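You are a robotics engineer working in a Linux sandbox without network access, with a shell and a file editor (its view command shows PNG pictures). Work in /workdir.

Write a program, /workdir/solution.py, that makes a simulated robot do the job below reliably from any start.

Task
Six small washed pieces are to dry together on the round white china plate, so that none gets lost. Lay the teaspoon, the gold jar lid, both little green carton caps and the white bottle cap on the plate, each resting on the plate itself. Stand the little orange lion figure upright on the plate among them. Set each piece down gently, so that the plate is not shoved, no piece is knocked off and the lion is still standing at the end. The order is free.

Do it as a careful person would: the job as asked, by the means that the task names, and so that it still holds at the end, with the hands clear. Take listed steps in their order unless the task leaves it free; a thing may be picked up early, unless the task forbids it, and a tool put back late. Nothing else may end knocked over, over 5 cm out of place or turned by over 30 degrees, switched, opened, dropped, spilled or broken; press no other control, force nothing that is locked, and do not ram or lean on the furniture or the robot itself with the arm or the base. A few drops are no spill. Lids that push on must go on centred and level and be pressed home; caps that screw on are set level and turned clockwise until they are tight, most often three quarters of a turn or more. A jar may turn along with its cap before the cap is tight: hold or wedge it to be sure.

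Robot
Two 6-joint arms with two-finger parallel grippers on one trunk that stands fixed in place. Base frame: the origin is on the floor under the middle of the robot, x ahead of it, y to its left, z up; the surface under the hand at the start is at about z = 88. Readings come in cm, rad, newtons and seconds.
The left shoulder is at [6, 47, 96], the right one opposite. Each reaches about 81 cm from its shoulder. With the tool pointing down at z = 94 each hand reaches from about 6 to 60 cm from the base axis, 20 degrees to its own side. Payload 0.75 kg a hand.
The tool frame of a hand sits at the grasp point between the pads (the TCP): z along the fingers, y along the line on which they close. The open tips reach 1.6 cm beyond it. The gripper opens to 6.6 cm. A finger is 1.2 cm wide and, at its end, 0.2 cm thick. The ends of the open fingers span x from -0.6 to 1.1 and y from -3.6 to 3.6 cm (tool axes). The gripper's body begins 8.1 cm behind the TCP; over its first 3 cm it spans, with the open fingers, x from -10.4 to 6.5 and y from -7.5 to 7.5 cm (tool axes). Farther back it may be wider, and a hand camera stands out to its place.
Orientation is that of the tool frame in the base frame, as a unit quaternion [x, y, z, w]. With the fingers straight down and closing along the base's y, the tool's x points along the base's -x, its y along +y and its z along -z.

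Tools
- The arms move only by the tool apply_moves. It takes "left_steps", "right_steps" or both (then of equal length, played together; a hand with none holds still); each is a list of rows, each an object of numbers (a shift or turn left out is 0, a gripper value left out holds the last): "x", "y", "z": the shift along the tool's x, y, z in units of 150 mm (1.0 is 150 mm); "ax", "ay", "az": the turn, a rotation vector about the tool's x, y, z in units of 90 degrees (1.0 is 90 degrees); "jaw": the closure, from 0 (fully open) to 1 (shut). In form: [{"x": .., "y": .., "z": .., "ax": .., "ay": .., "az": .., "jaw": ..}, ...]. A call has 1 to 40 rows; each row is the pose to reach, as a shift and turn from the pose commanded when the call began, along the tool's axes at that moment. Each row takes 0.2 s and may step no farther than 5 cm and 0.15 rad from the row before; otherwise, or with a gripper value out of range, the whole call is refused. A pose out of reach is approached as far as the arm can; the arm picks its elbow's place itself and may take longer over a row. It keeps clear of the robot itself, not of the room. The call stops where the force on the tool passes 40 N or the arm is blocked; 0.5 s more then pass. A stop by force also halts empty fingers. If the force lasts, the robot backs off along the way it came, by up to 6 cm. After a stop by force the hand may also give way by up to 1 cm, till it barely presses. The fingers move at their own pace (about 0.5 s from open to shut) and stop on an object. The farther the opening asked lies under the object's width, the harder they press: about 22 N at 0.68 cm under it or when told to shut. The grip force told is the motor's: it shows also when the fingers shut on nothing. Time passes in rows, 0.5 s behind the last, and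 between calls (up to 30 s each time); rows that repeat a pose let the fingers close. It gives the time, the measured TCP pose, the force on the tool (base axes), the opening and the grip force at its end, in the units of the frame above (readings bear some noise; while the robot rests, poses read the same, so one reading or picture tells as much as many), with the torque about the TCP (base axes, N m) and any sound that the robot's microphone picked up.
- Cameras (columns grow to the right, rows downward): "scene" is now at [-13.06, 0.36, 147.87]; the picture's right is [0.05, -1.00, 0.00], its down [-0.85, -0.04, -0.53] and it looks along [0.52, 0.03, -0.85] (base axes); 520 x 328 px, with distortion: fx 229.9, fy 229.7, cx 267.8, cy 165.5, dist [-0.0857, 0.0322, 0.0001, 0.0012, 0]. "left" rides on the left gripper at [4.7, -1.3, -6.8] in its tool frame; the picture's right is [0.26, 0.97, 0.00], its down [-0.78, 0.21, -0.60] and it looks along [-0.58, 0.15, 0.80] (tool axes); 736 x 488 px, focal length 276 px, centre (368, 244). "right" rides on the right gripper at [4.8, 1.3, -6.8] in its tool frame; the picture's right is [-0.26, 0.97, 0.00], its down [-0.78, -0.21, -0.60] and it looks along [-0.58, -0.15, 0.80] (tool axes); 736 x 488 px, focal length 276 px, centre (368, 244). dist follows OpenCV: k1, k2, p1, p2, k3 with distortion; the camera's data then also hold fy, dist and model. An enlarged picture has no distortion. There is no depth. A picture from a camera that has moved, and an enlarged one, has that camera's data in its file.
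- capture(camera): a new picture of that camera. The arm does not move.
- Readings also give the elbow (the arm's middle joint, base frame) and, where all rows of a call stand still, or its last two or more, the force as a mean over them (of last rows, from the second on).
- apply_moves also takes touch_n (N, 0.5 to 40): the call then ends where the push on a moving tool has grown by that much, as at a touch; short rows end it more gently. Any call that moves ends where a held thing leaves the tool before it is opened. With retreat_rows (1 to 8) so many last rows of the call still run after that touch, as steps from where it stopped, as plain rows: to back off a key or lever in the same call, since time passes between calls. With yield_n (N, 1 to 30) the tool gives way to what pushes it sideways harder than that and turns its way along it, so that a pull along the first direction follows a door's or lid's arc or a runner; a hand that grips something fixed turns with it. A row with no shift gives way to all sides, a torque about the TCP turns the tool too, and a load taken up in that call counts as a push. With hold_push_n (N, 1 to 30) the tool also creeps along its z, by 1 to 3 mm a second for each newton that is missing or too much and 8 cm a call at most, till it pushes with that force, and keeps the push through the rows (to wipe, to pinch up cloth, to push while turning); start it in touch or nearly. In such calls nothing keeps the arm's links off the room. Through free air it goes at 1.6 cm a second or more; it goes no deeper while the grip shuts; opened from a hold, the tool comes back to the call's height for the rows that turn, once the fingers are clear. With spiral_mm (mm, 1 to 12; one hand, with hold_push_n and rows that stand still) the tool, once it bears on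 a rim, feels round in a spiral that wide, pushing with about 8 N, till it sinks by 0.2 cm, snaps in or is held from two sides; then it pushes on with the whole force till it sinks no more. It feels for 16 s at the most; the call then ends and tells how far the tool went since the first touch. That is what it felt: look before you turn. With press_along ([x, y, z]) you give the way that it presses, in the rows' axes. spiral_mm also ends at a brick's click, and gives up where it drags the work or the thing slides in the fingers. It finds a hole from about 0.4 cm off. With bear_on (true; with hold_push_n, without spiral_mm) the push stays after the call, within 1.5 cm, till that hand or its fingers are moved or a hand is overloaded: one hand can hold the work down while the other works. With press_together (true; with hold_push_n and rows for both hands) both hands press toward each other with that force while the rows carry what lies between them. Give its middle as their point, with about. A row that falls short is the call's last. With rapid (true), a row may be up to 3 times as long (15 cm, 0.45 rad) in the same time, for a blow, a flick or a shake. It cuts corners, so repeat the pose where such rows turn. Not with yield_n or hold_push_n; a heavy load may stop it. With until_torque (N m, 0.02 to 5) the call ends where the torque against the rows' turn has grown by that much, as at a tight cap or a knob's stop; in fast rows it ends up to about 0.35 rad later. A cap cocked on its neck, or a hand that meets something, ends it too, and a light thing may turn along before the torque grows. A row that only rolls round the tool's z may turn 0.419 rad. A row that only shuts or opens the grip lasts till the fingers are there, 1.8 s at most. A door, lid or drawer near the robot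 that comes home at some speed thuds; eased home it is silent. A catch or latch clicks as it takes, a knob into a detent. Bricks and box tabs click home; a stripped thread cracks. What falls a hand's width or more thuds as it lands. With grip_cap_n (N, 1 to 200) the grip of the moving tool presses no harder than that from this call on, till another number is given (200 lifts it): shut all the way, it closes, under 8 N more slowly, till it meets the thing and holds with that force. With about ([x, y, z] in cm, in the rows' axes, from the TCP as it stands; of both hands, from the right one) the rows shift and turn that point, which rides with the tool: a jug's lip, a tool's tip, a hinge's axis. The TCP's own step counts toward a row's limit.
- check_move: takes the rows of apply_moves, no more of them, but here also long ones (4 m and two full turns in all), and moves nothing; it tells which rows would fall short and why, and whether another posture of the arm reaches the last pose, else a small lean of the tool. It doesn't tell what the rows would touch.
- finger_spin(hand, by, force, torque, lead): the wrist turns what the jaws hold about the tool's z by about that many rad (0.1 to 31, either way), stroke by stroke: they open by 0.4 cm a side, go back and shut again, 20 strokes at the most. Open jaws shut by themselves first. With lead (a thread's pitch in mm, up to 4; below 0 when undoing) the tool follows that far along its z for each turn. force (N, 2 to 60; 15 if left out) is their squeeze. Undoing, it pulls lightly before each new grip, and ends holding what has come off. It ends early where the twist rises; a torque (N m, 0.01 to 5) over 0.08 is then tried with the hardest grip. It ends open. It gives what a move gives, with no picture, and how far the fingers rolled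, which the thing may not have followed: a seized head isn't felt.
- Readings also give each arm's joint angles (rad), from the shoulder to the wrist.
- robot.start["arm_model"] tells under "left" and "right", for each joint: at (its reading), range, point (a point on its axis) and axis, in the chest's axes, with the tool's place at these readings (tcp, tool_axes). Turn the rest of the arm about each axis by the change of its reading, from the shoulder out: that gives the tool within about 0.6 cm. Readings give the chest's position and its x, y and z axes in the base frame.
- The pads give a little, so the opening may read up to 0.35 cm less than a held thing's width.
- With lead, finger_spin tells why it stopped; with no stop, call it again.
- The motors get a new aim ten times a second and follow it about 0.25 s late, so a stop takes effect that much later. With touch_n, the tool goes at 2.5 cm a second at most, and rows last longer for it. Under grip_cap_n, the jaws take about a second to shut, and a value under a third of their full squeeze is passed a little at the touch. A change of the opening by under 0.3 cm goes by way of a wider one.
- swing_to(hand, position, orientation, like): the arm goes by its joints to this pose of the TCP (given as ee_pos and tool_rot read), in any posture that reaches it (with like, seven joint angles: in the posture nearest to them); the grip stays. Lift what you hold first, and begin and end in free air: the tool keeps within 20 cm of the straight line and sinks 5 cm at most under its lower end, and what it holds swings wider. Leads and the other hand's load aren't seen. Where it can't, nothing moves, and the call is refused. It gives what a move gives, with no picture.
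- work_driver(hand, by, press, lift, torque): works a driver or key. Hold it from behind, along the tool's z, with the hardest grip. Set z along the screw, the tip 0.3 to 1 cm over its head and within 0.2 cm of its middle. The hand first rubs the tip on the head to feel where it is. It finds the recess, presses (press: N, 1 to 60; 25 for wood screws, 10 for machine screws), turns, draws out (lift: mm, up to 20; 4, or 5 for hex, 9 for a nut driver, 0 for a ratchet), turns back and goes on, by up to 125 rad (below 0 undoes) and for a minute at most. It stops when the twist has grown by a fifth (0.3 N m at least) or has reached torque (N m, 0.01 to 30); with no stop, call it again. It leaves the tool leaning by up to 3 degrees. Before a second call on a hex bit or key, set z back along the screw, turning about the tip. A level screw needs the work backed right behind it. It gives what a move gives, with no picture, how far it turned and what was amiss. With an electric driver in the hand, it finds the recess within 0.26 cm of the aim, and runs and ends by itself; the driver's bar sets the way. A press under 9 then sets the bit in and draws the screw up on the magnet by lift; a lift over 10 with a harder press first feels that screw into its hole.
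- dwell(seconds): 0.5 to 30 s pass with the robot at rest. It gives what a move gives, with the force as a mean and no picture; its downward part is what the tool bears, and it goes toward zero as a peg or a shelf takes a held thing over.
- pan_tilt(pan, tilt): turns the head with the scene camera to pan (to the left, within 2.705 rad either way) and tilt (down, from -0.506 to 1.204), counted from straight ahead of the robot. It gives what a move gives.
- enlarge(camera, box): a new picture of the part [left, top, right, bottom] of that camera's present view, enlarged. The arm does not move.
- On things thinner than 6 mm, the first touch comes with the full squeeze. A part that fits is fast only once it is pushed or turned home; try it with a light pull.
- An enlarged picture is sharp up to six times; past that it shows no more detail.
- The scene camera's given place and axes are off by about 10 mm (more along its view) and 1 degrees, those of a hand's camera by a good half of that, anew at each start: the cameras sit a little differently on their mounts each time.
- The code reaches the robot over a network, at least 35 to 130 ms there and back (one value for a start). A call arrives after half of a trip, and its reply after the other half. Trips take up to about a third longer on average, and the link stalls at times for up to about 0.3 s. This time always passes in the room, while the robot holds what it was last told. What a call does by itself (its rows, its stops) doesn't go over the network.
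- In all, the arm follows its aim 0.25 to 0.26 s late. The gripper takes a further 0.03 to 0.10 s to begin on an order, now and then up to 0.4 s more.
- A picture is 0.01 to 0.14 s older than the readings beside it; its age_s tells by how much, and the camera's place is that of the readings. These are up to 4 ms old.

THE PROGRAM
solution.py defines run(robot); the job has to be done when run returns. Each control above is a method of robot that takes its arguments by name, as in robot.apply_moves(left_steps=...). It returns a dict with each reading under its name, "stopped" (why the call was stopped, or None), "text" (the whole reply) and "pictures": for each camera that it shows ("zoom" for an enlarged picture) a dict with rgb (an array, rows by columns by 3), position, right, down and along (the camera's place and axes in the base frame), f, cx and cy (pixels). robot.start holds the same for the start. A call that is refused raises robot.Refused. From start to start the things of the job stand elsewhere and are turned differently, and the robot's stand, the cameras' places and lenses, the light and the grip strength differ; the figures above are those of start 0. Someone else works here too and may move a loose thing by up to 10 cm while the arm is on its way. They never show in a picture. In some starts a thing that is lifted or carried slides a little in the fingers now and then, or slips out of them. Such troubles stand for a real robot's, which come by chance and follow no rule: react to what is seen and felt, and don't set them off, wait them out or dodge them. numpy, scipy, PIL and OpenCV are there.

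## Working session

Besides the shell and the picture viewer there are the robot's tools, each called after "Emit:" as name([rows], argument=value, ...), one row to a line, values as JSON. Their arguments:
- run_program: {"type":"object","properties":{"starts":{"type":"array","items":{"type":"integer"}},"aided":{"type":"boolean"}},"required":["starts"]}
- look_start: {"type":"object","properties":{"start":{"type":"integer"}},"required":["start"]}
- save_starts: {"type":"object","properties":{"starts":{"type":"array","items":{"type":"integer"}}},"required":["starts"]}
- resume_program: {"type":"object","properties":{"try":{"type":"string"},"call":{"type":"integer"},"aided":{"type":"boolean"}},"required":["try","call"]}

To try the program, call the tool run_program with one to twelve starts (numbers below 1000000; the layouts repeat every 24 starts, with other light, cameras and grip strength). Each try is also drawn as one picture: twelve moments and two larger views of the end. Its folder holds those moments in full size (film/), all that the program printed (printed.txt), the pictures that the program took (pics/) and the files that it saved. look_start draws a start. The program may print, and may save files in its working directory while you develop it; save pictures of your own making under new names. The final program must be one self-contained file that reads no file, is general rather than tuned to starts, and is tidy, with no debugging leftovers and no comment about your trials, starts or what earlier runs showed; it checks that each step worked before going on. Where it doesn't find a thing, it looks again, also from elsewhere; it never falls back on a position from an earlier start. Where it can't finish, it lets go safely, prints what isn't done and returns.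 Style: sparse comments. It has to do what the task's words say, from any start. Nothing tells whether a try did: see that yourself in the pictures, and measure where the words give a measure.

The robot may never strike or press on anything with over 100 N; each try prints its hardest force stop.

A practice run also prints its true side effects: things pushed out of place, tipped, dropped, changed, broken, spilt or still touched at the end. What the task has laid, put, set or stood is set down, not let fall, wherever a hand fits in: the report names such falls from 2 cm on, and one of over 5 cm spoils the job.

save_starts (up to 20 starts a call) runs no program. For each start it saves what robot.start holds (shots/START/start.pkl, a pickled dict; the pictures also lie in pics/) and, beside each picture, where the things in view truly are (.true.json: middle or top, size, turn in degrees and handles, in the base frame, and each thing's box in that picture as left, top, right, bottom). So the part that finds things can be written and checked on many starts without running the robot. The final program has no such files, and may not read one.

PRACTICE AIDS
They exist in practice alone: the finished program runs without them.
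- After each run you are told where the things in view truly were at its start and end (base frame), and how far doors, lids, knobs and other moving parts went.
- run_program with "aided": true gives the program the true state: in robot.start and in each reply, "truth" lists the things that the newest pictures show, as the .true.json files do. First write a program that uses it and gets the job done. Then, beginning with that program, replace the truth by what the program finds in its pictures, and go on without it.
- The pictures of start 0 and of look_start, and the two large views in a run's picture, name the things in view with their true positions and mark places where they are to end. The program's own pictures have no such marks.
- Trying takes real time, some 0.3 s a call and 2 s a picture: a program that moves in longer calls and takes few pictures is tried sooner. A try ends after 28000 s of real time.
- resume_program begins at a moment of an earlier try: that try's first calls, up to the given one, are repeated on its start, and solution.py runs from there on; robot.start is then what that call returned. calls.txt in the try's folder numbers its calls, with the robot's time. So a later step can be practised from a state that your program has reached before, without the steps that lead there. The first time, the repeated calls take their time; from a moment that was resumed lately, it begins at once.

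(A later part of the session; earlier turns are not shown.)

```bash
cd /workdir; cat src/e_cal.py src/f_arm.py src/g_scene.py
```

```text
def finger_outline(shot):
    X, normals = shot.outline(shot.fingers(-2.5))
    near_tip = (X - shot.hand[0]) @ shot.hand[1][:, 2] > -1.0
    return X[near_tip], normals[near_tip]


def find_fingers(eye, shots):
    """Shift a hand camera's mount until the fingertips lie where every picture is dark."""
    shot = shots[0]
    dark = (np.max([s.rgb.mean(2) for s in shots], 0) < 0.45).astype(np.float32)
    X, normals = finger_outline(shot)
    shifts = np.stack(np.meshgrid(*(np.arange(-k, k, 0.15) for k in (1.8, 1.8, 3.0))), -1).reshape(-1, 3)
    uv = shot.project(X[::2] - (shifts @ shot.R.T)[:, None])
    score = (shot.sample(dark, uv - 5 * normals[::2]) - shot.sample(dark, uv + 5 * normals[::2])).mean(1)
    eye.x[3:6] += shifts[np.argmax(score - 0.003 * (shifts ** 2).sum(1))]


def rough_sighting(shot, thing):
    middle, near = thing.middle(), []
    if shot.q is None:
        near = [shot.project(middle)]
    elif thing.kind.hues:
        near = [uv for uv in blobs(shot, thing.kind) if apart(shot.ground(uv, middle[2]), middle) < 7]
    if len(near) != 1:
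        return np.zeros((0, 3)), np.zeros((0, 2)), np.zeros((0, 2))
    return np.array([middle] * 2), np.array(near * 2), np.eye(2)


def calibrate(shots, things):
    """Fit all cameras, the arms' geometry and the things' places to the pictures together.
    Gives each camera's median misfit in pixels."""
    eyes = list(dict.fromkeys(s.eye for s in shots))
    first = dict(zip(eyes, np.cumsum([0] + [len(e.x) for e in eyes])))
    spread = np.hstack([e.spread for e in eyes] + [np.full(2 * len(things), 10.0)])
    base = len(spread) - 2 * len(things)
    for eye in eyes:
        if isinstance(eye, HandEye):
            find_fingers(eye, [s for s in shots if s.eye is eye])
    for shot in shots:
        shot.update()
    for span in (None, 10, 6, 3, 2, 2):
        terms = []
        for shot in shots:
            shot.mask_fingers()
            if shot.q is not None:
                X, uv, normals, _ = shot.edges(*finger_outline(shot), DARK, span or 10, 0.15, masked=False)
                terms.append((shot, None, (X - shot.hand[0]) @ shot.hand[1], uv, normals))
            for k, thing in enumerate(things):
                if span:
                    X, uv, normals, _ = shot.edges(*shot.outline(thing.parts()), thing.kind.channel, span)
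                else:
                    X, uv, normals = rough_sighting(shot, thing)
                terms.append((shot, k, X - thing.pos, uv, normals))
        for scale in [span / 4] * 2 if span else [40, 20, 10, 5, 3]:
            rows, residuals, misfits = [], [], {eye: [] for eye in eyes}
            for shot, k, own, uv, normals in terms:
                X = shot.hand[0] + own @ shot.hand[1].T if k is None else things[k].pos + own
                r, g = shot.misfit(X, uv, normals)
                row, slopes = np.zeros((len(r), len(spread))), shot.eye.slopes(shot, X, g)
                if k is None:
                    slopes[:, 6:] = 0
                else:
                    row[:, base + 2 * k:base + 2 * k + 2] = g[:, :2]
                    misfits[shot.eye].extend(np.abs(r))
                row[:, first[shot.eye]:first[shot.eye] + len(shot.eye.x)] = slopes
                rows.append(row)
                residuals.append(r)
            x = np.hstack([e.x for e in eyes] + [np.zeros(2 * len(things))])
            step = robust_step(np.vstack(rows), np.hstack(residuals), scale, x, spread)
            for eye in eyes:
                eye.x += step[first[eye]:first[eye] + len(eye.x)]
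            for thing, move in zip(things, step[base:].reshape(-1, 2)):
                thing.pos[:2] += move
            for shot in shots:
                shot.update()
    return {eye: np.median(m) if len(m) > 100 else np.inf for eye, m in misfits.items()}


class Trouble(Exception):
    """A step did not work, and the counter has to be looked at anew."""


OPEN = 6.6
REACH, STRETCH = 57.3, 58.5


class Arm:
    """One arm. A pose is x, y, z, heading, lean and roll of the true tool. Each joint follows its
    order only outside a band of friction and sag, which is allowed for and learnt on the way."""

    def __init__(self, robot, side):
        self.robot, self.side = robot, side
        self.sign = 1 if side == "left" else -1
        self.chain = Chain(robot.start["arm_model"][side], np.array(robot.start["chest position"]))
        self.eye = HandEye(self.chain)
        self.home = np.array([25.0, 41.0 * self.sign, 113.0, -0.3 * self.sign, 0.0, 0.0])
        self.learnt = np.zeros((2, 6))
        self.pose, self.order, self.held = self.home.copy(), None, None
        self.jaw, self.lost_track = 0.0, True
        self.read(robot.start)

    def read(self, reply):
        self.q = np.array(reply[self.side + "_joint angles"])[JOINTS]
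        self.gap = reply[self.side + "_finger_gap"]

    def where(self):
        return self.eye.tool(self.q)

    def measured(self):
        p, R = self.where()
        return np.r_[p, Rotation.from_matrix(R @ DOWN).as_euler("ZYX") * [1, -1, 1]]

    def picture(self):
        return self.robot.capture(camera=self.side)["pictures"][self.side]

    def look(self):
        return self.eye.shot(self.picture(), self.q, self.gap)

    def radial(self, p):
        return bearing(p[:2] - self.chain.shoulder[:2])

    def distance(self, p):
        return apart(p, self.chain.shoulder)

    def overreach(self, pose, reach=REACH):
        """How far the wrist would lie beyond its comfortable reach, and in which direction."""
        wrist = pose[:3] - 20 * tool(*pose[3:])[:, 2] - self.chain.shoulder
        return np.hypot(*wrist[:2]) - np.sqrt(reach ** 2 - wrist[2] ** 2), flat(bearing(wrist))

    def drawn_in(self, pose, reach=REACH):
        excess, direction = self.overreach(pose, reach)
        return np.r_[pose[:3] - max(excess, 0.0) * direction, pose[3:]]

    def can_take(self, pose):
        guess = np.array([-self.radial(pose), 0.2, 1.3, 0.0, 1.5, wrap(pose[3] - self.radial(pose))])
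        q = self.eye.joints(pose[:3], tool(*pose[3:]), guess)
        return q is not None and bool(np.all((q > self.chain.range[:, 0] + 0.08) & (q < self.chain.range[:, 1] - 0.08)))

    def between(self, a, b, share):
        """A pose on the straight way from a to b, the wrist rolling evenly."""
        pose = a + share * (b - a)
        twists = [wrap(end[3] - self.radial(end)) for end in (a, b)]
        pose[3] = self.radial(pose) + twists[0] + share * (twists[1] - twists[0])
        return pose

    def band(self, q):
        """Joint angle less order for each joint while it rises and while it falls."""
        reach = self.distance(self.chain.forward(q)[3][4])
        middle = np.array([0, 0.52 * reach, 7, 0, 2.5, 0]) / 1000
        half = np.array([3, 0.42 * reach, 8, 2.5, 3, 3]) / 1000
        rising, falling = np.array([middle - half, middle + half]) + self.learnt
        return rising, np.maximum(falling, rising)

    def send(self, orders, **options):
        path = [self.order]
        for order in orders:
            (p0, R0), (p1, R1) = (self.chain.forward(o)[:2] for o in (path[-1], order))
            steps = 1 + int(max(np.linalg.norm(p1 - p0) / 4.6, np.linalg.norm(rotvec(R0.T @ R1)) / 0.14))
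            path += list(np.linspace(path[-1], order, steps + 1)[1:])
        for k in range(1, len(path), 40):
            p0, R0 = self.chain.forward(self.order)[:2]
            rows = []
            for order in path[k:k + 40]:
                p, R = self.chain.forward(order)[:2]
                values = np.r_[R0.T @ (p - p0) / 15, rotvec(R0.T @ R) / (np.pi / 2), self.jaw]
                rows.append(dict(zip(("x", "y", "z", "ax", "ay", "az", "jaw"), values.tolist())))
            reply = self.robot.apply_moves(**{self.side + "_steps": rows}, **options)
            self.read(reply)
            self.order = order
            if reply["stopped"]:
                self.order, self.lost_track = self.q, True
                self.pose = self.measured()
                raise Trouble(f"the {self.side} arm was stopped: {reply['stopped']}")

    def glide(self, *poses, pace=2.5):
        """Go through the poses, easing in and out of each. Gives what is left to go."""
        q, lag, orders = self.q, self.q - self.order, []
        start = np.r_[self.where()[0], self.pose[3:]]
        for pose in poses:
            turn = np.abs(self.between(start, pose, 1e-3) - self.between(start, pose, 0))[3:].sum() * 1e3
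            n = 2 + int(1.5 * max(np.linalg.norm(pose[:3] - start[:3]) / pace, turn / 0.1))
            for t in np.arange(1, n + 1) / n:
                step = self.drawn_in(self.between(start, pose, t * t * (3 - 2 * t)), STRETCH)
                target = self.eye.joints(step[:3], tool(*step[3:]), q)
                if target is None:
                    raise Trouble(f"the {self.side} arm can't go there")
                rising, falling = self.band(target)
                lag = np.clip(lag - 8 * (target - q), rising, falling)
                q = target
                orders.append(q - lag)
            start = pose
        self.pose = np.array(poses[-1], float)
        self.send(orders + orders[-1:])
        slid = np.array([lag == rising, lag == falling]) * [0.3, 0.4, 0.3, 0, 0, 0]
        self.learnt += slid * np.clip(self.q - q, -0.01, 0.01)
        self.learnt = np.clip(self.learnt, -0.015, 0.015)
        dev('glide', self.side, self.pose[:3] - self.where()[0], (self.q - q) * 1000, self.learnt * 1000)  # dev
        return self.pose[:3] - self.where()[0]

    def settle(self, pose, across, other, tries=4):
        """Go to a pose, to within `across` along the fingers' closing line and `other` otherwise."""
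        for _ in range(tries):
            error = np.abs(self.glide(pose, pace=1.5) @ tool(pose[3]))
            if np.all(error < [other, across, other]):
                break

    def sink(self, z, step):
        """Lower the tool to a height in small steps, or until it comes to rest on something.
        Gives how much is left to go."""
        lag, R, q, least = self.q - self.order, tool(*self.pose[3:]), self.q, 0.0
        self.pose[2] = self.where()[0][2]
        stall = max(0.35, self.distance(self.pose) ** 2 / 5500)
        for aim in [*np.arange(self.pose[2] - step, z + 0.05, -step), z, z - 0.15]:
            target = self.eye.joints(np.r_[self.pose[:2], aim], R, q)
            if target is None or self.pose[2] < z + 0.1:
                break
            rising, falling = self.band(target)
            lag, q = np.clip(lag - 30 * (target - q), np.minimum(rising, lag), np.maximum(falling, lag)), target
            self.send([q - lag] * 2)
            self.pose[2] = self.where()[0][2]
            dev('sink', self.side, aim - z, self.pose[2] - z)  # dev
            least = min(least, self.pose[2] - aim)
            if self.pose[2] - aim > least + stall:
                break
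        return self.pose[2] - z

    def relax(self):
        """Take the strain off the joints, so that the tool stays where it is."""
        self.send([self.q - np.mean(self.band(self.q), 0)])

    def set_gap(self, gap, **options):
        self.jaw = float(np.clip(1 - gap / OPEN, 0, 1))
        self.send([self.order] * 2, **options)

    def grips(self, kind):
        return 0.45 * kind.width < self.gap < kind.width + 0.7

    def go_home(self):
        """Swing to the resting pose, which also makes the order known again."""
        p, R = self.home[:3], tool(*self.home[3:])
        self.read(self.robot.swing_to(hand=self.side, position=p.tolist(),
                                      orientation=Rotation.from_matrix(R).as_quat().tolist()))
        self.order, self.pose, self.lost_track = self.chain.inverse(p, R, self.q), self.home.copy(), False


SURE = 0.62


class Scene:
    """What is known to be on the counter, and the head camera that watches it.
    Pieces that are out of sight stay in `unseen`, so that the arms still keep clear of them."""

    def __init__(self, robot):
        self.robot, self.eye = robot, HeadEye()
        self.plate = self.view = self.overview = None
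        self.tall, self.pieces, self.unseen, self.tiles = [], [], [], []
        self.dropped = set()

    def things(self, but=None):
        return [t for t in [self.plate] + self.tall + self.pieces + self.unseen if t not in (None, but)]

    def aim(self, pan, tilt):
        self.robot.pan_tilt(pan=pan, tilt=tilt)
        self.view = Shot(self.robot.capture(camera="scene")["pictures"]["scene"], self.eye)

    def zoom(self, x, y, top):
        uv = self.view.project(box(x, y, (COUNTER, top), (2, 2, 2)))
        middle = (uv.min(0) + uv.max(0)) / 2
        half = (np.ptp(uv, axis=0) / self.view.size).max() * self.view.size / 2
        frame = np.r_[np.maximum(middle - half, 0), np.minimum(middle + half, self.view.size)]
        return Shot(self.robot.enlarge(camera="scene", box=frame.tolist())["pictures"]["zoom"], self.eye)

    def zoom_on(self, place, half):
        return self.zoom(place[0] + [-half, half], place[1] + [-half, half], COUNTER + 2)

    def look(self):
        self.overview = self.zoom((24, 70), (-38, 42), COUNTER + 27)
        self.tiles = [self.zoom((21, 70), (y - 20, y + 20), COUNTER + 2) for y in (28, 0, -27)]
        self.recognise()

    def recognise(self, close_shots=()):
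        shots = self.tiles + list(close_shots)
        tall = tall_things(self.overview)
        self.tall = tall + [t for t in self.tall if all(t.kind is not u.kind for u in tall)]
        self.plate = next(iter(find(shots, PLATE, 1, [self.plate] if self.plate else [])), None)
        known, self.pieces, self.unseen = self.pieces + self.unseen, [], []
        for kind, count in PIECES.items():
            before = [t for t in known if t.kind is kind]
            found = find(shots, kind, count, before, self.plate, self.tall)
            gone = [t for t in before if all(apart(t.middle(), u.middle()) > 2.0 for u in found)]
            self.pieces += found
            self.unseen += [replace(t, score=0.0) for t in gone[:count - sum(t.score > SURE for t in found)]]
        dev('seen', self)  # dev

    def complete(self):
        return self.plate is not None and sum(t.score > SURE for t in self.pieces) == sum(PIECES.values())

    def landmarks(self):
        return [t for t in self.pieces + [self.plate] if t and t.kind in (GREEN, WHITE, GOLD, PLATE) and t.score > SURE]

    def follow_plate(self, shots):
        """Find the plate anew, and take what lies on it along. Gives how far it has moved."""
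        found = find(shots, PLATE, 1, [self.plate])
        if not found:
            raise Trouble("the plate is out of sight")
        shift = found[0].pos - self.plate.pos
        laid = [t for t in self.pieces + self.unseen if over_plate(t, self.plate)]
        self.plate = found[0]
        for piece in laid:
            piece.pos = piece.pos + shift
        if np.linalg.norm(shift) > 1.5 and any(track(t, shots, self.plate).score < SURE for t in laid):
            raise Trouble("the plate has been moved")
        return shift

    def done(self, piece):
        least = 0.2 if piece.kind in self.dropped else -0.7
        return (self.plate is not None and within_plate(piece, self.plate) and not piece.fallen()
                and all(gap_between(piece, t) > least for t in self.pieces if t is not piece))

    def undone(self):
        """The names of the pieces that are not seen to be where they belong."""
        return [kind.name for kind, count in PIECES.items()
                for _ in range(count - sum(t.kind is kind and self.done(t) for t in self.pieces))]

    def bare(self, thing):
        """Whether there is plain, free counter under and around a thing."""
        X = np.vstack([np.r_[x, y, COUNTER] + lathe([(0.5 * r, 0), (r + 1.5, 0), (r + 3, 0)], 10)
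                       for x, y, r in thing.discs()])
        return (any(shot.sample(shot.rgb, shot.project(X)[None]).min() > 0.4 for shot in self.tiles)
                and all(gap_between(thing, t) > 3 for t in self.things()))
```

```bash
cd /workdir; cat src/h_plan.py
```

```text
LEANS = (0.0, 0.15, 0.3, 0.4, 0.5, 0.58, 0.65, 0.72)
STEEP_LEANS = (-0.75, -0.6, -0.45, 0.0, 0.3, 0.5, 0.72, 0.88)
TWISTS = np.arange(-1.8, 1.81, 0.3)
TRAVEL = COUNTER + 7.0
BLOCKED = 100.0
PALM = np.vstack([box((-3.3, 3.3), (-7.5, 7.5), (-10, -7.5), (3, 9, 2)),
                  box((4.4, 6.6), (-2.6, 2.6), (-9.2, -6.6), (3, 5, 2)),
                  box((-10.5, -4), (-2.3, 2.3), (-13.5, -9.7), (4, 3, 2)),
                  box((-3.2, 3.2), (-3.2, 3.2), (-24, -12), (2, 2, 4))])


@lru_cache(maxsize=64)
def hand_points(gap):
    """Points on the outside of the gripper, in the tool frame."""
    fingers = [box((-0.45 - 0.3 * back, 0.7 + 0.3 * back), (gap / 2, gap / 2 + 0.25 + 0.42 * back),
                   (1.6 - back,) * 2, (3, 2, 1)) for back in (0, 0.6, 1.2, 2, 3, 4, 5, 6, 7.5)]
    return np.vstack(fingers + [f * [1, -1, 1] for f in fingers] + [PALM])


def columns(things):
    """Things as upright cylinders: x, y, radius and top."""
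    rows = [np.c_[t.discs(), np.full(len(t.kind.discs), t.top())] for t in things]
    return np.vstack(rows + [np.zeros((1, 4))])


def clearance(points, poses, obstacles):
    X = np.vstack([pose[:3] + points @ tool(*pose[3:]).T for pose in poses])
    beside = np.hypot(X[:, :1] - obstacles[:, 0], X[:, 1:2] - obstacles[:, 1]) - obstacles[:, 2]
    over = X[:, 2:] - obstacles[:, 3]
    tall = obstacles[:, 3] > TRAVEL
    return (np.maximum(beside, over) - 0.7 * tall).min()


def tip_height(pose):
    return pose[2] - 1.6 * np.cos(pose[4]) - max(0.7 * np.sin(pose[4]), -0.45 * np.sin(pose[4]))


def raised(pose, rise):
    return pose + [0, 0, rise, 0, 0, 0]


def at_height(pose, tips):
    return raised(pose, tips - tip_height(pose))


def around(arm, thing):
    return arm.radial(thing.pos) + TWISTS


def in_hand(thing, p, R):
    return Thing(thing.kind, R.T @ (thing.pos - p), R.T @ thing.R)


def in_room(held, p, R):
    return Thing(held.kind, p + R @ held.pos, R @ held.R)


class Site:
    """The surroundings of a place where a piece is taken up or set down."""

    def __init__(self, place, others):
        self.plate = next((t for t in others if t.kind is PLATE and apart(place, t.pos) < 9.8), None)
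        self.obstacles = columns(t for t in others if t is not self.plate)

    def lift(self, pose, gap):
        """How far a pose has to be raised for the hand to clear what is under it."""
        X = pose[:3] + hand_points(gap) @ tool(*pose[3:]).T
        return max(0.0, (surface(X, self.plate) + 0.25 - X[:, 2]).max())

    def room(self, arm, pose, gap):
        return clearance(hand_points(gap), [pose, arm.drawn_in(raised(pose, 3.5), STRETCH)], self.obstacles)

    def effort(self, arm, pose, gap):
        """How awkward a pose is; over BLOCKED where the hand would touch something or can't reach."""
        room = self.room(arm, pose, gap)
        excess = max(0.0, 0.1 - room) + max(0.0, arm.overreach(raised(pose, 1.0))[0]) / 3
        return (0.3 * wrap(pose[3] - arm.radial(pose)) ** 2 + 2 * max(0.0, 1.2 - room) ** 2 + abs(pose[4])
                + BLOCKED * (1 + excess) * (excess > 0))

    def grasp_pose(self, piece, grip, heading, lean, gap):
        p = piece.grip(grip) - tool(heading, lean) @ [0.15, 0, 1.6 - piece.kind.depth]
        pose = np.r_[p, heading, lean, 0]
        return raised(pose, self.lift(pose, gap))

    def release_gap(self, arm, pose, width):
        gaps = (min(OPEN, width + slack) for slack in (2.0, 1.5, 1.0))
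        return next((gap for gap in gaps if self.room(arm, pose, gap) > 0.3 and self.lift(pose, gap) < 0.15),
                    min(OPEN, width + 0.8))


@dataclass
class Plan:
    """An arm takes a piece by one of its grips from a pose, with the fingers `gap` apart, to its goal."""
    cost: float
    arm: Arm
    piece: Thing
    grip: int
    pose: np.ndarray
    gap: float
    goal: Thing = None


def easiest(arm, options):
    """The cheapest of the pairs of cost and pose that the arm's joints allow."""
    return next(((cost, pose) for cost, pose in sorted(options, key=lambda option: option[0])
                 if arm.can_take(arm.drawn_in(pose))), (np.inf, None))


def grasps(arm, piece, others, grip=0):
    """The easiest clear grasp of a piece for each lean, and from each end if it is long.
    Its further grips are tried where the first is out of reach."""
    site, way, plans = Site(piece.grip(grip), others), piece.way(), []
    sides = [around(arm, piece)] if way is None else [[way], [way + np.pi]]
    deep = piece.grip(grip)[2] - (0.45 if piece.kind is SPOON else 0.2)
    for lean, headings in itertools.product(STEEP_LEANS if piece.fallen() else LEANS, sides):
        for slack in (2.0, 1.0):
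            gap = min(OPEN, piece.kind.width + slack)
            poses = [site.grasp_pose(piece, grip, heading, lean, gap) for heading in headings]
            options = [(site.effort(arm, pose, gap), pose) for pose in poses if tip_height(pose) < deep]
            cost, pose = easiest(arm, [option for option in options if option[0] < BLOCKED])
            if pose is not None:
                plans.append(Plan(cost + 2 - slack, arm, piece, grip, pose, gap))
                break
    if len(plans) < 4 and grip + 1 < len(piece.kind.grips):
        plans += [replace(plan, cost=plan.cost + 0.5) for plan in grasps(arm, piece, others, grip + 1)]
    return plans


def levelling(held, goal):
    """The lean and the roll that give a held piece its goal's attitude, and how far they fall short."""
    up = DOWN @ held.R @ goal.R[2]
    lean = np.clip(np.arctan2(up[0], up[2]), STEEP_LEANS[0], STEEP_LEANS[-1])
    roll = np.clip(up[1] / np.cos(lean), -0.4, 0.4) if goal.kind is LION and abs(up[1]) > 0.05 else 0.0
    return lean, roll, np.arccos(min(1.0, tool(0, lean, roll)[2] @ DOWN @ up))


def placing(arm, held, goal, others, near=None):
    """The cost and the pose of the easiest way to have a held piece just touch down at its goal.
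    A heading close to `near` is preferred."""
    site, (lean, roll, askew) = Site(goal.middle(), others), levelling(held, goal)
    if goal.kind is LION and askew > 0.25:
        return np.inf, None
    headings, costs = around(arm, goal), np.zeros(len(TWISTS))
    if goal.way() is not None:
        headings = goal.way() - in_room(held, 0, tool(0, lean, roll)).way() + np.array([0, -0.1, 0.1])
        costs = np.array([0, 0.2, 0.2])
    if near is not None:
        costs = costs + np.abs(wrap(headings - near))
    gap, options = min(OPEN, goal.kind.width + 1.0), []
    for heading, cost in zip(headings, costs):
        R = tool(heading, lean, roll)
        piece = in_room(held, 0, R)
        piece = touching(replace(piece, pos=piece.pos + goal.middle() - piece.middle()), site.plate)
        pose = np.r_[piece.pos - R @ held.pos, heading, lean, roll]
        lift = site.lift(pose, gap)
        pose = raised(pose, lift)
        options.append((cost + 3 * lift + 8 * askew + site.effort(arm, pose, gap), pose))
    return easiest(arm, options)


def plan_transfer(takes, goal, others):
    """The best of some grasps for taking their piece to a goal, or None."""
    if any(gap_between(goal, t) < 0.4 for t in others if t.kind is not PLATE):
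        return None
    plans = []
    for take in takes:
        if take.arm.distance(goal.pos) < 71:
            held = in_hand(take.piece, take.pose[:3], tool(*take.pose[3:]))
            plans.append(replace(take, goal=goal, cost=take.cost + placing(take.arm, held, goal, others)[0]))
    return min((plan for plan in plans if plan.cost < BLOCKED), key=lambda plan: plan.cost, default=None)


def route(arm, start, end, points, obstacles):
    """The cost and the poses of the shortest clear way, straight or by one corner."""
    aside = np.r_[flat(bearing(end - start) + np.pi / 2), 0, 0, 0]
    ways = [[end]] + [[arm.drawn_in(arm.between(start, end, share) + offset * aside), end]
                      for offset in (4, -4, 8, -8, 13, -13) for share in (0.5, 0.15, 0.85)]
    chosen = np.inf, [end]
    for poses in ways:
        legs = list(zip([start] + poses, poses))
        length = sum(np.linalg.norm(b[:3] - a[:3]) for a, b in legs)
        if length > chosen[0] or any(arm.distance(corner) < 18 for corner in poses[:-1]):
            continue
        room = clearance(points, [arm.between(a, b, t) for a, b in legs
                                  for t in np.linspace(0, 1, 3 + int(apart(a, b) / 1.5))], obstacles)
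        cost = length + 40 * max(0.0, 1.2 - room) + 10 * BLOCKED * (room < 0)
        if cost < chosen[0]:
            chosen = cost, poses
    return chosen


def arrange(plate, laid, waiting, arms):
    """Goals for the first waiting piece that leave room for the others, the best first. The pieces
    are to lie apart and near the middle, the lion on the flat, each within easy reach of its arm."""
    fixed = np.vstack([t.discs() for t in laid] + [np.zeros((0, 3))]) - np.r_[plate.pos[:2], 0]
    owner = np.repeat(np.arange(len(waiting)), [len(t.kind.discs) for t in waiting])
    along, radius = np.vstack([t.kind.discs for t in waiting]).T
    group = np.r_[owner, np.full(len(fixed), -1)]
    i, j = np.nonzero(np.triu(group[:, None] != group))
    radii = np.r_[radius, fixed[:, 2]]
    shoulders = np.array([arm.chain.shoulder[:2] for arm in arms]) - plate.pos[:2]
    lion, spoon = (np.array([t.kind is kind for t in waiting]) for kind in (LION, SPOON))
    facing = np.array([arm.radial(plate.pos) + np.pi * (np.cos(t.yaw() - arm.radial(t.pos)) < 0)
                       for t, arm in zip(waiting, arms)])

    def strain(x):
        xy, yaw = x[:-1].reshape(-1, 2), x[-1]
        centres = xy[owner] + along[:, None] * flat(yaw)[:2]
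        every = np.vstack([centres, fixed[:, :2]])
        gaps = np.linalg.norm(every[i] - every[j], axis=1) - radii[i] - radii[j]
        outer = np.linalg.norm(centres, axis=1) + radius
        reach = np.linalg.norm(xy - shoulders, axis=1)
        far = np.clip((reach - 55) / 8, 0.3, 1.5)
        return np.maximum(0, np.r_[1.5 * (1.5 - gaps), 4 * (0.9 - gaps), 0.3 * (outer - 6.3) / (1 + spoon[owner]),
                                   4 * (outer - 8.8), 2 * lion * (np.linalg.norm(xy, axis=1) - 4.0),
                                   0.06 * (reach - 55), 0.7 * (reach - 64.5),
                                   1.2 * spoon * far * np.abs(wrap(yaw - facing))])

    rng = np.random.default_rng(0)
    starts = [np.r_[rng.uniform(-5, 5, 2 * len(waiting)), facing[spoon].sum() + rng.normal(0, 0.5)] for _ in range(24)]
    goals = []
    for fit in sorted((least_squares(strain, x, max_nfev=25, ftol=1e-3) for x in starts), key=lambda fit: fit.cost):
        goal = Thing(waiting[0].kind, plate.pos + np.r_[fit.x[:2], 0], rot(fit.x[-1] * UP))
        if within_plate(goal, plate) and all(apart(goal.pos, t.pos) > 1.0 for t in goals):
            goals.append(touching(goal, plate))
    return goals


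class Planner:
    """Chooses which piece goes where next, and by which arm."""

    def __init__(self, scene, arms):
        self.scene, self.arms, self.failures = scene, arms, Counter()

    def likely_arm(self, piece):
        slack = 1.5 if piece.kind in (SPOON, LION) else 4.5
        to_plate = [arm.distance(self.scene.plate.pos) for arm in self.arms]
        efforts = [max(arm.distance(piece.pos), far - slack) for arm, far in zip(self.arms, to_plate)]
        return self.arms[int(np.argmin(efforts if min(efforts) < 67 else to_plate))]

    def goals(self, piece, arm, others):
        rest = [t for t in others if t.kind in PIECES]
        laid = [t for t in rest if over_plate(t, self.scene.plate)]
        waiting = [t for t in rest if t not in laid]
        return arrange(self.scene.plate, laid, [piece] + waiting, [arm] + [self.likely_arm(t) for t in waiting])

    def direct(self, piece, others):
        """A move onto the plate."""
        for arm in sorted(self.arms, key=lambda arm: arm is not self.likely_arm(piece)):
            takes = grasps(arm, piece, others)
            for goal in self.goals(piece, arm, others)[:6] if takes else []:
                plan = plan_transfer(takes, goal, others)
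                if plan and apart(goal.pos, piece.pos) > 0.5:
                    return plan
        return None

    def spots(self, piece, attitudes, cost):
        """Bare places on the counter for a piece, the cheapest first."""
        spots = [Thing(piece.kind, [x, y, COUNTER] - R[:, 2] * piece.kind.height / 2, R)
                 for x in range(28, 56, 3) for y in range(-24, 31, 3) for R in attitudes]
        return (touching(spot, None) for spot in sorted(spots, key=cost) if self.scene.bare(spot))

    def by_way_of(self, piece, others, attitudes, cost, going_on):
        """A move to a spot on the counter from which there is a way to go on."""
        for arm in sorted(self.arms, key=lambda arm: arm.distance(piece.pos)):
            takes = grasps(arm, piece, others)
            spots = self.spots(piece, attitudes, lambda spot: cost(arm, spot) + 0.1 * apart(spot.pos, piece.pos))
            plans = (plan_transfer(takes, spot, others) for spot in itertools.islice(spots, 30 if takes else 0))
            for plan in itertools.islice(filter(None, plans), 4):
                if going_on(plan.goal, others):
                    return plan
        return None

    def relay(self, piece, others):
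        """A move to where the arm that is nearer to the plate can take the piece over."""
        second = min(self.arms, key=lambda arm: arm.distance(self.scene.plate.pos))
        yaws = np.arange(8) * np.pi / 4 if piece.kind is SPOON else [0.0]
        return self.by_way_of(
            piece, others, [rot(yaw * UP) for yaw in yaws],
            lambda arm, spot: max(arm.distance(spot.pos), second.distance(spot.pos), 54)
            + 4 * (piece.kind is SPOON) * abs(np.sin(spot.yaw() - second.radial(spot.pos))), self.direct)

    def stand_up(self, lion, others):
        """A move that stands the fallen lion on the counter."""
        return self.by_way_of(lion, others, [np.eye(3)], lambda arm, spot: abs(arm.distance(spot.pos) - 40),
                              lambda spot, others: True)

    def turn_round(self, lion, others):
        """A move that lays the fallen lion so that it can be stood up."""
        attitudes = [rot(turn * UP) @ lion.R for turn in np.arange(12) * np.pi / 6]
        return self.by_way_of(
            lion, others, attitudes,
            lambda arm, spot: abs(arm.distance(spot.pos) - 38) + 10 * abs(np.sin(spot.way() - arm.radial(spot.pos))),
            self.stand_up)

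    def next_plan(self):
        scene = self.scene
        waiting = [t for t in scene.pieces if not scene.done(t)]
        astray = [t for t in waiting if gap_between(t, scene.plate) < 0][::-1]
        waiting = sorted(astray, key=lambda t: t.kind not in scene.dropped) + [t for t in waiting if t not in astray]
        for piece in sorted(waiting, key=lambda t: self.failures[t.kind] // 3):
            for way in (self.stand_up, self.turn_round) if piece.fallen() else (self.direct, self.relay):
                plan = way(piece, scene.things(but=piece))
                if plan:
                    return plan
        return self.make_room(waiting)

    def make_room(self, waiting):
        """A move of a piece that is in the way of a waiting one."""
        laid = [t for t in self.scene.pieces if t not in waiting and t.kind is not LION]
        for piece, blocker in itertools.product(waiting, laid[::-1]):
            others = [t for t in self.scene.things(but=piece) if t is not blocker]
            if not piece.fallen() and self.direct(piece, others):
                plan = self.direct(blocker, self.scene.things(but=blocker))
                if plan:
                    return plan
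        return None
```

```bash
cd /workdir; cat src/i_job.py; cat dev/build.py dev/tail.py; cat /tmp/e1.py | head -20
```

```text
SWEEP = [np.array([x, y, COUNTER]) for x, y in ((36, 5), (36, 30), (56, 30), (60, 5), (56, -20), (36, -22))]
LEAST_SCORE = {SPOON: 0.45, WHITE: 0.45}


class Job:
    def __init__(self, robot):
        self.robot = robot
        self.scene = Scene(robot)
        self.arms = [Arm(robot, side) for side in ("left", "right")]
        self.planner = Planner(self.scene, self.arms)

    def travel(self, arm, pose, gap=OPEN):
        for other in self.arms:
            if other is not arm:
                self.park(other)
        cost, poses = route(arm, arm.pose, pose, hand_points(gap), columns(self.scene.things()))
        if cost > 10 * BLOCKED:
            raise Trouble(f"there is no clear way for the {arm.side} arm")
        arm.jaw = 1 - gap / OPEN
        arm.glide(*poses)

    def park(self, arm):
        if not np.allclose(arm.pose, arm.home):
            if tip_height(arm.pose) < TRAVEL - 0.5:
                clear = arm.drawn_in(raised(arm.pose, min(3.0, TRAVEL - tip_height(arm.pose))), STRETCH)
                arm.glide(clear, arm.drawn_in(at_height(clear, TRAVEL)), pace=1.2)
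            poses = route(arm, arm.pose, arm.home, hand_points(OPEN), columns(self.scene.tall))[1]
            arm.jaw = 0.0
            arm.glide(*poses)
        if arm.lost_track:
            arm.go_home()

    def hover(self, arm, place, twist, lean, z, back):
        """Point the hand camera at a place, from well clear of the tall things."""
        heading = arm.radial(place) + twist
        pose = arm.drawn_in(np.r_[(place - back * flat(heading))[:2], z, heading, lean, 0], REACH - 2)
        while clearance(hand_points(OPEN), [pose], columns(self.scene.tall)) < 3.5:
            pose[0] -= 1
        self.travel(arm, pose)

    def peer(self, place, twist=0.0):
        arm = min(self.arms, key=lambda arm: arm.distance(place))
        self.hover(arm, place, twist, 0.15, COUNTER + 11, 7)
        return arm.look()

    def calibration_views(self, arm):
        plate = self.scene.plate.pos
        near = min(self.scene.landmarks(), key=lambda t: abs(arm.distance(t.pos) - 42)).pos
        middle, views = (near + plate) / 2, []
        for place, twist, lean, z, back in ((near, 0, 0, 19, 2), (middle, 0.9, 0, 16, 3), (middle, -0.9, 0, 16, 3),
                                            (middle, -1.1, 0.5, 14, 9), (plate, 0, 0.55, 11, 6),
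                                            (middle, 1.1, 0.5, 14, 9), (near, 0, 0, 11, 0)):
            self.hover(arm, place, twist * arm.sign, lean, COUNTER + z, back)
            views.append((arm.q, arm.picture()))
        self.park(arm)
        arm.eye.learn_mount(views)
        return [arm.eye.shot(picture, q, OPEN) for q, picture in views]

    def calibrate(self, pan, tilt):
        """Calibrate the cameras and the arms on things that keep still. Tells whether that worked."""
        scene = self.scene
        for eye in [scene.eye] + [arm.eye for arm in self.arms]:
            eye.x[:] = 0
        scene.aim(pan, tilt)
        scene.look()
        before = scene.landmarks()
        if scene.plate not in before or len(before) < 3:
            return False
        shots = [shot for arm in self.arms for shot in self.calibration_views(arm)]
        scene.look()
        still = [t for t in before if any(u.kind is t.kind and apart(u.pos, t.pos) < 0.4 for u in scene.landmarks())]
        if len(still) < 3 or still[-1].kind is not PLATE:
            return False
        misfit = calibrate(shots + scene.tiles, still)
        dev('calibrated', list(misfit.values()), len(still))  # dev
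        scene.view.update()
        scene.overview.update()
        scene.recognise()
        return max(misfit.values()) < 0.6

    def search(self):
        """Look with the hands for what the head camera misses: first where it was, then everywhere."""
        scene, visited, shots = self.scene, [], []
        while not scene.complete() and len(visited) < 12:
            places = [t.middle() for t in scene.unseen + scene.pieces if t.score <= SURE]
            places += ([scene.plate.pos] if scene.plate else []) + SWEEP
            place = next((p for p in places if all(apart(p, v) > 4 for v in visited)), None)
            if place is None:
                break
            visited.append(place)
            shots.append(self.peer(place))
            scene.recognise(shots)

    def inspect(self, piece):
        """Find out from two sides how a piece has come to lie."""
        shots = [self.peer(piece.middle(), twist) for twist in (-0.7, 0.7)]
        if piece.kind is LION:
            seen = lion_pose(piece, shots, self.scene.plate)
        else:
            seen = piece_pose(piece, shots)
        dev('inspect', piece, seen)  # dev
        if seen.score > LEAST_SCORE.get(piece.kind, 0.6):
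            piece.pos, piece.R, piece.score = seen.pos, seen.R, max(seen.score, piece.score)

    def survey(self):
        scene = self.scene
        before = scene.pieces + scene.unseen
        scene.look()
        self.search()
        for piece in scene.pieces:
            known = any(t.kind is piece.kind and apart(t.pos, piece.pos) < (1.5 if t.kind is SPOON else 0.8)
                        and t.fallen() == piece.fallen() for t in before)
            if piece.kind is LION and (not known or piece.score < 0.7) or not known and any(
                    gap_between(piece, t) < 0.5 for t in scene.things(but=piece) if t.kind is not PLATE):
                self.inspect(piece)

    def sight(self, arm, piece, spans):
        """The piece as the hand camera sees it."""
        seen = close_pose(piece, arm.look(), spans)
        dev('sight', piece, seen)  # dev
        if seen.score < LEAST_SCORE.get(piece.kind, 0.6) or apart(seen.pos, piece.pos) > 1.5:
            raise Trouble(f"the {piece.kind.name} is not where it was")
        return seen

    def pick(self, plan):
        arm, piece, kind = plan.arm, plan.piece, plan.piece.kind
        site = Site(piece.grip(plan.grip), self.scene.things(but=piece))

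        def aim():
            turned = 0.0 if piece.way() is None else wrap(piece.way() - plan.piece.way())
            return site.grasp_pose(piece, plan.grip, plan.pose[3] + turned, plan.pose[4], plan.gap)

        self.travel(arm, arm.drawn_in(at_height(aim(), TRAVEL + 0.5)), plan.gap)
        piece = self.sight(arm, piece, (0.9, 0.5))
        margin = min(0.25, (plan.gap - kind.width) / 6)
        for _ in range(3):
            arm.settle(arm.drawn_in(at_height(aim(), piece.top() + 0.7), STRETCH), margin, 0.35)
            piece = self.sight(arm, piece, (0.4,))
            if abs((aim()[:3] - arm.where()[0]) @ tool(aim()[3])[:, 1]) < 1.5 * margin:
                break
        arm.glide(raised(aim(), 0.35), pace=0.8)
        left = arm.sink(aim()[2], 0.4)
        dev('grasp', aim()[:3] - arm.where()[0], aim())  # dev
        if left > 0.45:
            raise Trouble(f"the fingers don't get round the {kind.name}")
        arm.set_gap(0, grip_cap_n=25)
        dev('gap', arm.gap)  # dev
        if not arm.grips(kind):
            arm.set_gap(plan.gap)
            raise Trouble(f"the fingers missed the {kind.name}")
        arm.held = in_hand(piece, *arm.where())
        arm.held.pos[1] -= arm.held.grip(plan.grip)[1]
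        self.scene.pieces.remove(plan.piece)

    def check_grip(self, arm):
        if not arm.grips(arm.held.kind):
            raise Trouble(f"the {arm.held.kind.name} has left the fingers")

    def see_load(self, arm):
        """Measure how the piece lies in the fingers; only a coloured one shows well enough for that."""
        if arm.held.kind.hues:
            shot = arm.look()
            seen = load_pose(in_room(arm.held, *shot.hand), shot, tool(arm.pose[3]))
            dev('load', in_room(arm.held, *shot.hand), seen)  # dev
            if seen.score > 0.6:
                arm.held = in_hand(seen, *shot.hand)

    def placing_pose(self, arm, goal, near=None):
        cost, pose = placing(arm, arm.held, goal, self.scene.things(), near)
        if cost > 1.4 * BLOCKED:
            raise Trouble(f"the {goal.kind.name} can't be set down there")
        return arm.drawn_in(pose, STRETCH - 0.5)

    def carry(self, arm, pose):
        """Take the held piece to above a pose, as low as the things on the way allow."""
        points, ways = np.vstack([hand_points(round(arm.gap, 1)), arm.held.body()]), []
        for height in (1.5, 3.3, 3.9, 4.4):
            ends = []
            for end in (arm.pose, pose):
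                lowest = in_room(arm.held, end[:3], tool(*end[3:])).body()[:, 2].min()
                ends.append(arm.drawn_in(raised(end, max(COUNTER + height - lowest, 0.5 * (end is pose))), STRETCH - 0.5))
            cost, poses = route(arm, *ends, points, columns(self.scene.things()))
            ways.append((cost + 3 * height, [ends[0]] + poses))
        poses = min(ways, key=lambda way: way[0])[1]
        arm.glide(poses[0], pace=1.0)
        self.check_grip(arm)
        arm.glide(*poses[1:], pace=2.0)
        self.check_grip(arm)

    def bring(self, arm, goal):
        """Carry the held piece to above its goal, which may change if the plate has been moved."""
        scene = self.scene
        for _ in range(3):
            self.carry(arm, self.placing_pose(arm, goal))
            on_plate = over_plate(goal, scene.plate)
            shift = scene.follow_plate([arm.look(), scene.zoom_on(scene.plate.pos, 21)])
            dev('plate', scene.plate, shift)  # dev
            if not on_plate:
                if gap_between(goal, scene.plate) < 1.0:
                    break
                return goal
            if np.linalg.norm(shift) < 1.5:
                return replace(goal, pos=goal.pos + shift)
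            goals = self.planner.goals(in_room(arm.held, *arm.where()), arm, scene.things())
            goal = next((g for g in goals if placing(arm, arm.held, g, scene.things())[0] < BLOCKED), None)
            if goal is None:
                break
        raise Trouble("the plate has been moved")

    def put(self, arm, goal):
        goal = self.bring(arm, goal)
        for k in range(4):
            self.see_load(arm)
            pose = self.placing_pose(arm, goal, arm.pose[3])
            turn = np.abs(wrap(pose[3:] - arm.pose[3:])).max()
            if k and turn < 0.06 and apart(pose, arm.pose) < 0.6:
                break
            if turn > 0.35:
                self.carry(arm, pose)
            arm.settle(arm.drawn_in(raised(pose, 1.3), STRETCH), 0.2, 0.4, 2)
        arm.glide(raised(pose, 0.55), pace=0.6)
        left = arm.sink(pose[2] + (-0.1 if goal.kind is LION else 0.1), 0.2)
        dev('put', left, pose[:3] - arm.where()[0], in_room(arm.held, *arm.where()), self.scene.plate)  # dev
        self.check_grip(arm)
        if left > 0.8:
            raise Trouble(f"something is under the {goal.kind.name}")
        self.let_go(arm)
        self.scene.dropped.discard(goal.kind)

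    def let_go(self, arm):
        piece = in_room(arm.held, *arm.where())
        gap = Site(piece.middle(), self.scene.things()).release_gap(arm, arm.pose, max(arm.gap, piece.kind.width))
        arm.relax()
        arm.set_gap(gap)
        arm.held = None
        level = piece if piece.fallen() else replace(piece, R=rot(piece.yaw() * UP))
        self.scene.pieces.append(resting(level, self.scene.plate))

    def put_aside(self, arm):
        """Set the held piece down on the nearest bare spot of the counter."""
        self.see_load(arm)
        piece = in_room(arm.held, *arm.where())
        attitude = piece.R if piece.fallen() else rot(piece.yaw() * UP)
        spots = self.planner.spots(piece, [attitude], lambda s: apart(s.pos, piece.pos) + max(arm.distance(s.pos), 52))
        for spot in itertools.islice(spots, 30):
            if placing(arm, arm.held, spot, self.scene.things())[0] < BLOCKED:
                return self.put(arm, spot)
        raise Trouble(f"there is no free spot for the {piece.kind.name}")

    def lower(self, arm):
        """Set the held piece down where it is."""
        piece = in_room(arm.held, *arm.where())
        arm.sink(arm.where()[0][2] + touching(piece, self.scene.plate).pos[2] - piece.pos[2], 0.3)
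        self.let_go(arm)

    def free_hand(self, arm):
        """Get rid of a held piece as safely as can be."""
        for way in (self.put_aside, self.lower, self.let_go):
            if arm.held is None:
                return
            self.scene.dropped.add(arm.held.kind)
            try:
                arm.set_gap(0)
                if arm.grips(arm.held.kind):
                    way(arm)
                else:
                    self.scene.unseen.append(touching(in_room(arm.held, *arm.where()), self.scene.plate))
                    arm.held = None
            except (Trouble, self.robot.Refused) as trouble:
                print(trouble)
        arm.held = None

    def attempt(self, step, *arguments):
        """Run a step; after it, whatever happened, the hands are empty and out of the way."""
        result = None
        try:
            result = step(*arguments)
        except (Trouble, self.robot.Refused) as trouble:
            print(trouble)
            dev('trouble', trouble)  # dev
        for arm in self.arms:
            self.free_hand(arm)
            for _ in range(3):
                try:
                    self.park(arm)
                    break
                except (Trouble, self.robot.Refused) as trouble:
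                    print(trouble)
        return result

    def transfer(self, plan):
        dev('plan', plan)  # dev
        self.pick(plan)
        self.put(plan.arm, plan.goal)
        return True

    def work(self):
        for arm in self.arms:
            arm.go_home()
        if not any(self.attempt(self.calibrate, *aim) for aim in ((0, 0.8), (0, 0.85), (0.15, 0.75), (-0.15, 0.9))):
            print("the plate and the caps were not seen well enough to calibrate the arms")
            return
        if not self.scene.complete():
            self.attempt(self.survey)
        idle = 0
        for _ in range(26):
            plan = self.planner.next_plan() if self.scene.plate else None
            idle = 0 if plan else idle + 1
            if idle > 2 or not self.scene.undone():
                break
            if plan and not self.attempt(self.transfer, plan):
                self.planner.failures[plan.piece.kind] += 1
            self.attempt(self.survey)


def run(robot):
    job = Job(robot)
    job.work()
    undone = job.scene.undone()
    print("Not done: " + ", ".join(undone) if undone else "All six pieces are on the plate, and the lion stands.")
import glob,sys,re
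s=''.join(open(f).read() for f in sorted(glob.glob('/workdir/src/[a-z]_*.py')))
if 'final' in sys.argv: s=''.join(l for l in s.splitlines(True) if not l.rstrip().endswith('# dev'))
else:
    for f in sys.argv[1:]: s+=open(f).read()
    s+=open('/workdir/dev/tail.py').read()
compile(s,'solution.py','exec'); open('/workdir/solution.py','w').write(s); print(len(s.splitlines()),'lines')


import pickle, time, traceback
_LOG, _OUT = [], []
np.set_printoptions(precision=2, suppress=True, linewidth=250)
def _fmt(v):
    if isinstance(v, Thing):
        return '<%s %.2f,%.2f,%.2f yaw%.0f tilt%.0f s%.2f>' % (v.kind.name.split()[0][:5], *v.pos, np.degrees(v.yaw()), np.degrees(np.arccos(min(1, v.R[2, 2]))), v.score)
    if isinstance(v, Scene): return ' '.join(_fmt(t) for t in v.things())
    if isinstance(v, Plan): return '%s %s -> %s twist %.2f lean %.2f gap %.1f cost %.2f' % (v.arm.side, _fmt(v.piece), _fmt(v.goal), wrap(v.pose[3] - v.arm.radial(v.piece.pos)), v.pose[4], v.gap, v.cost)
    if isinstance(v, (float, np.floating)): return '%.2f' % v
    if isinstance(v, (list, tuple)): return '[' + ' '.join(map(_fmt, v)) + ']'
    return str(v).replace('\n', '')
def dev(*a):
    _OUT.append('%3d ' % len(_LOG) + ' '.join(map(_fmt, a)))
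class _Rec:
    def __init__(s, robot):
        s.robot, s.start, s.Refused = robot, robot.start, robot.Refused
    def __getattr__(s, name):
        def call(**kw):
            r = getattr(s.robot, name)(**kw)
            d = dict(r); d['pictures'] = {k: dict(v, rgb=cv2.imencode('.png', v['rgb'])[1]) for k, v in (r.get('pictures') or {}).items()}
            _LOG.append((name, kw, d))
            return r
        return call
_run = run
def run(robot):
    t0 = time.process_time()
    try:
        _run(_Rec(robot))
    except Exception:
        print(traceback.format_exc()[-900:])
    print('calls', len(_LOG), 'cpu %.0f' % (time.process_time() - t0))
    pickle.dump((dict(robot.start), _LOG), open('log.pkl', 'wb'))
    open('dev.txt', 'w').write('\n'.join(_OUT) + '\n')
import re
def sub(f,a,b,n=1):
    s=open(f).read(); assert s.count(a)>=1,(f,a); assert n==0 or s.count(a)==n,(f,a,s.count(a)); open(f,'w').write(s.replace(a,b))
```

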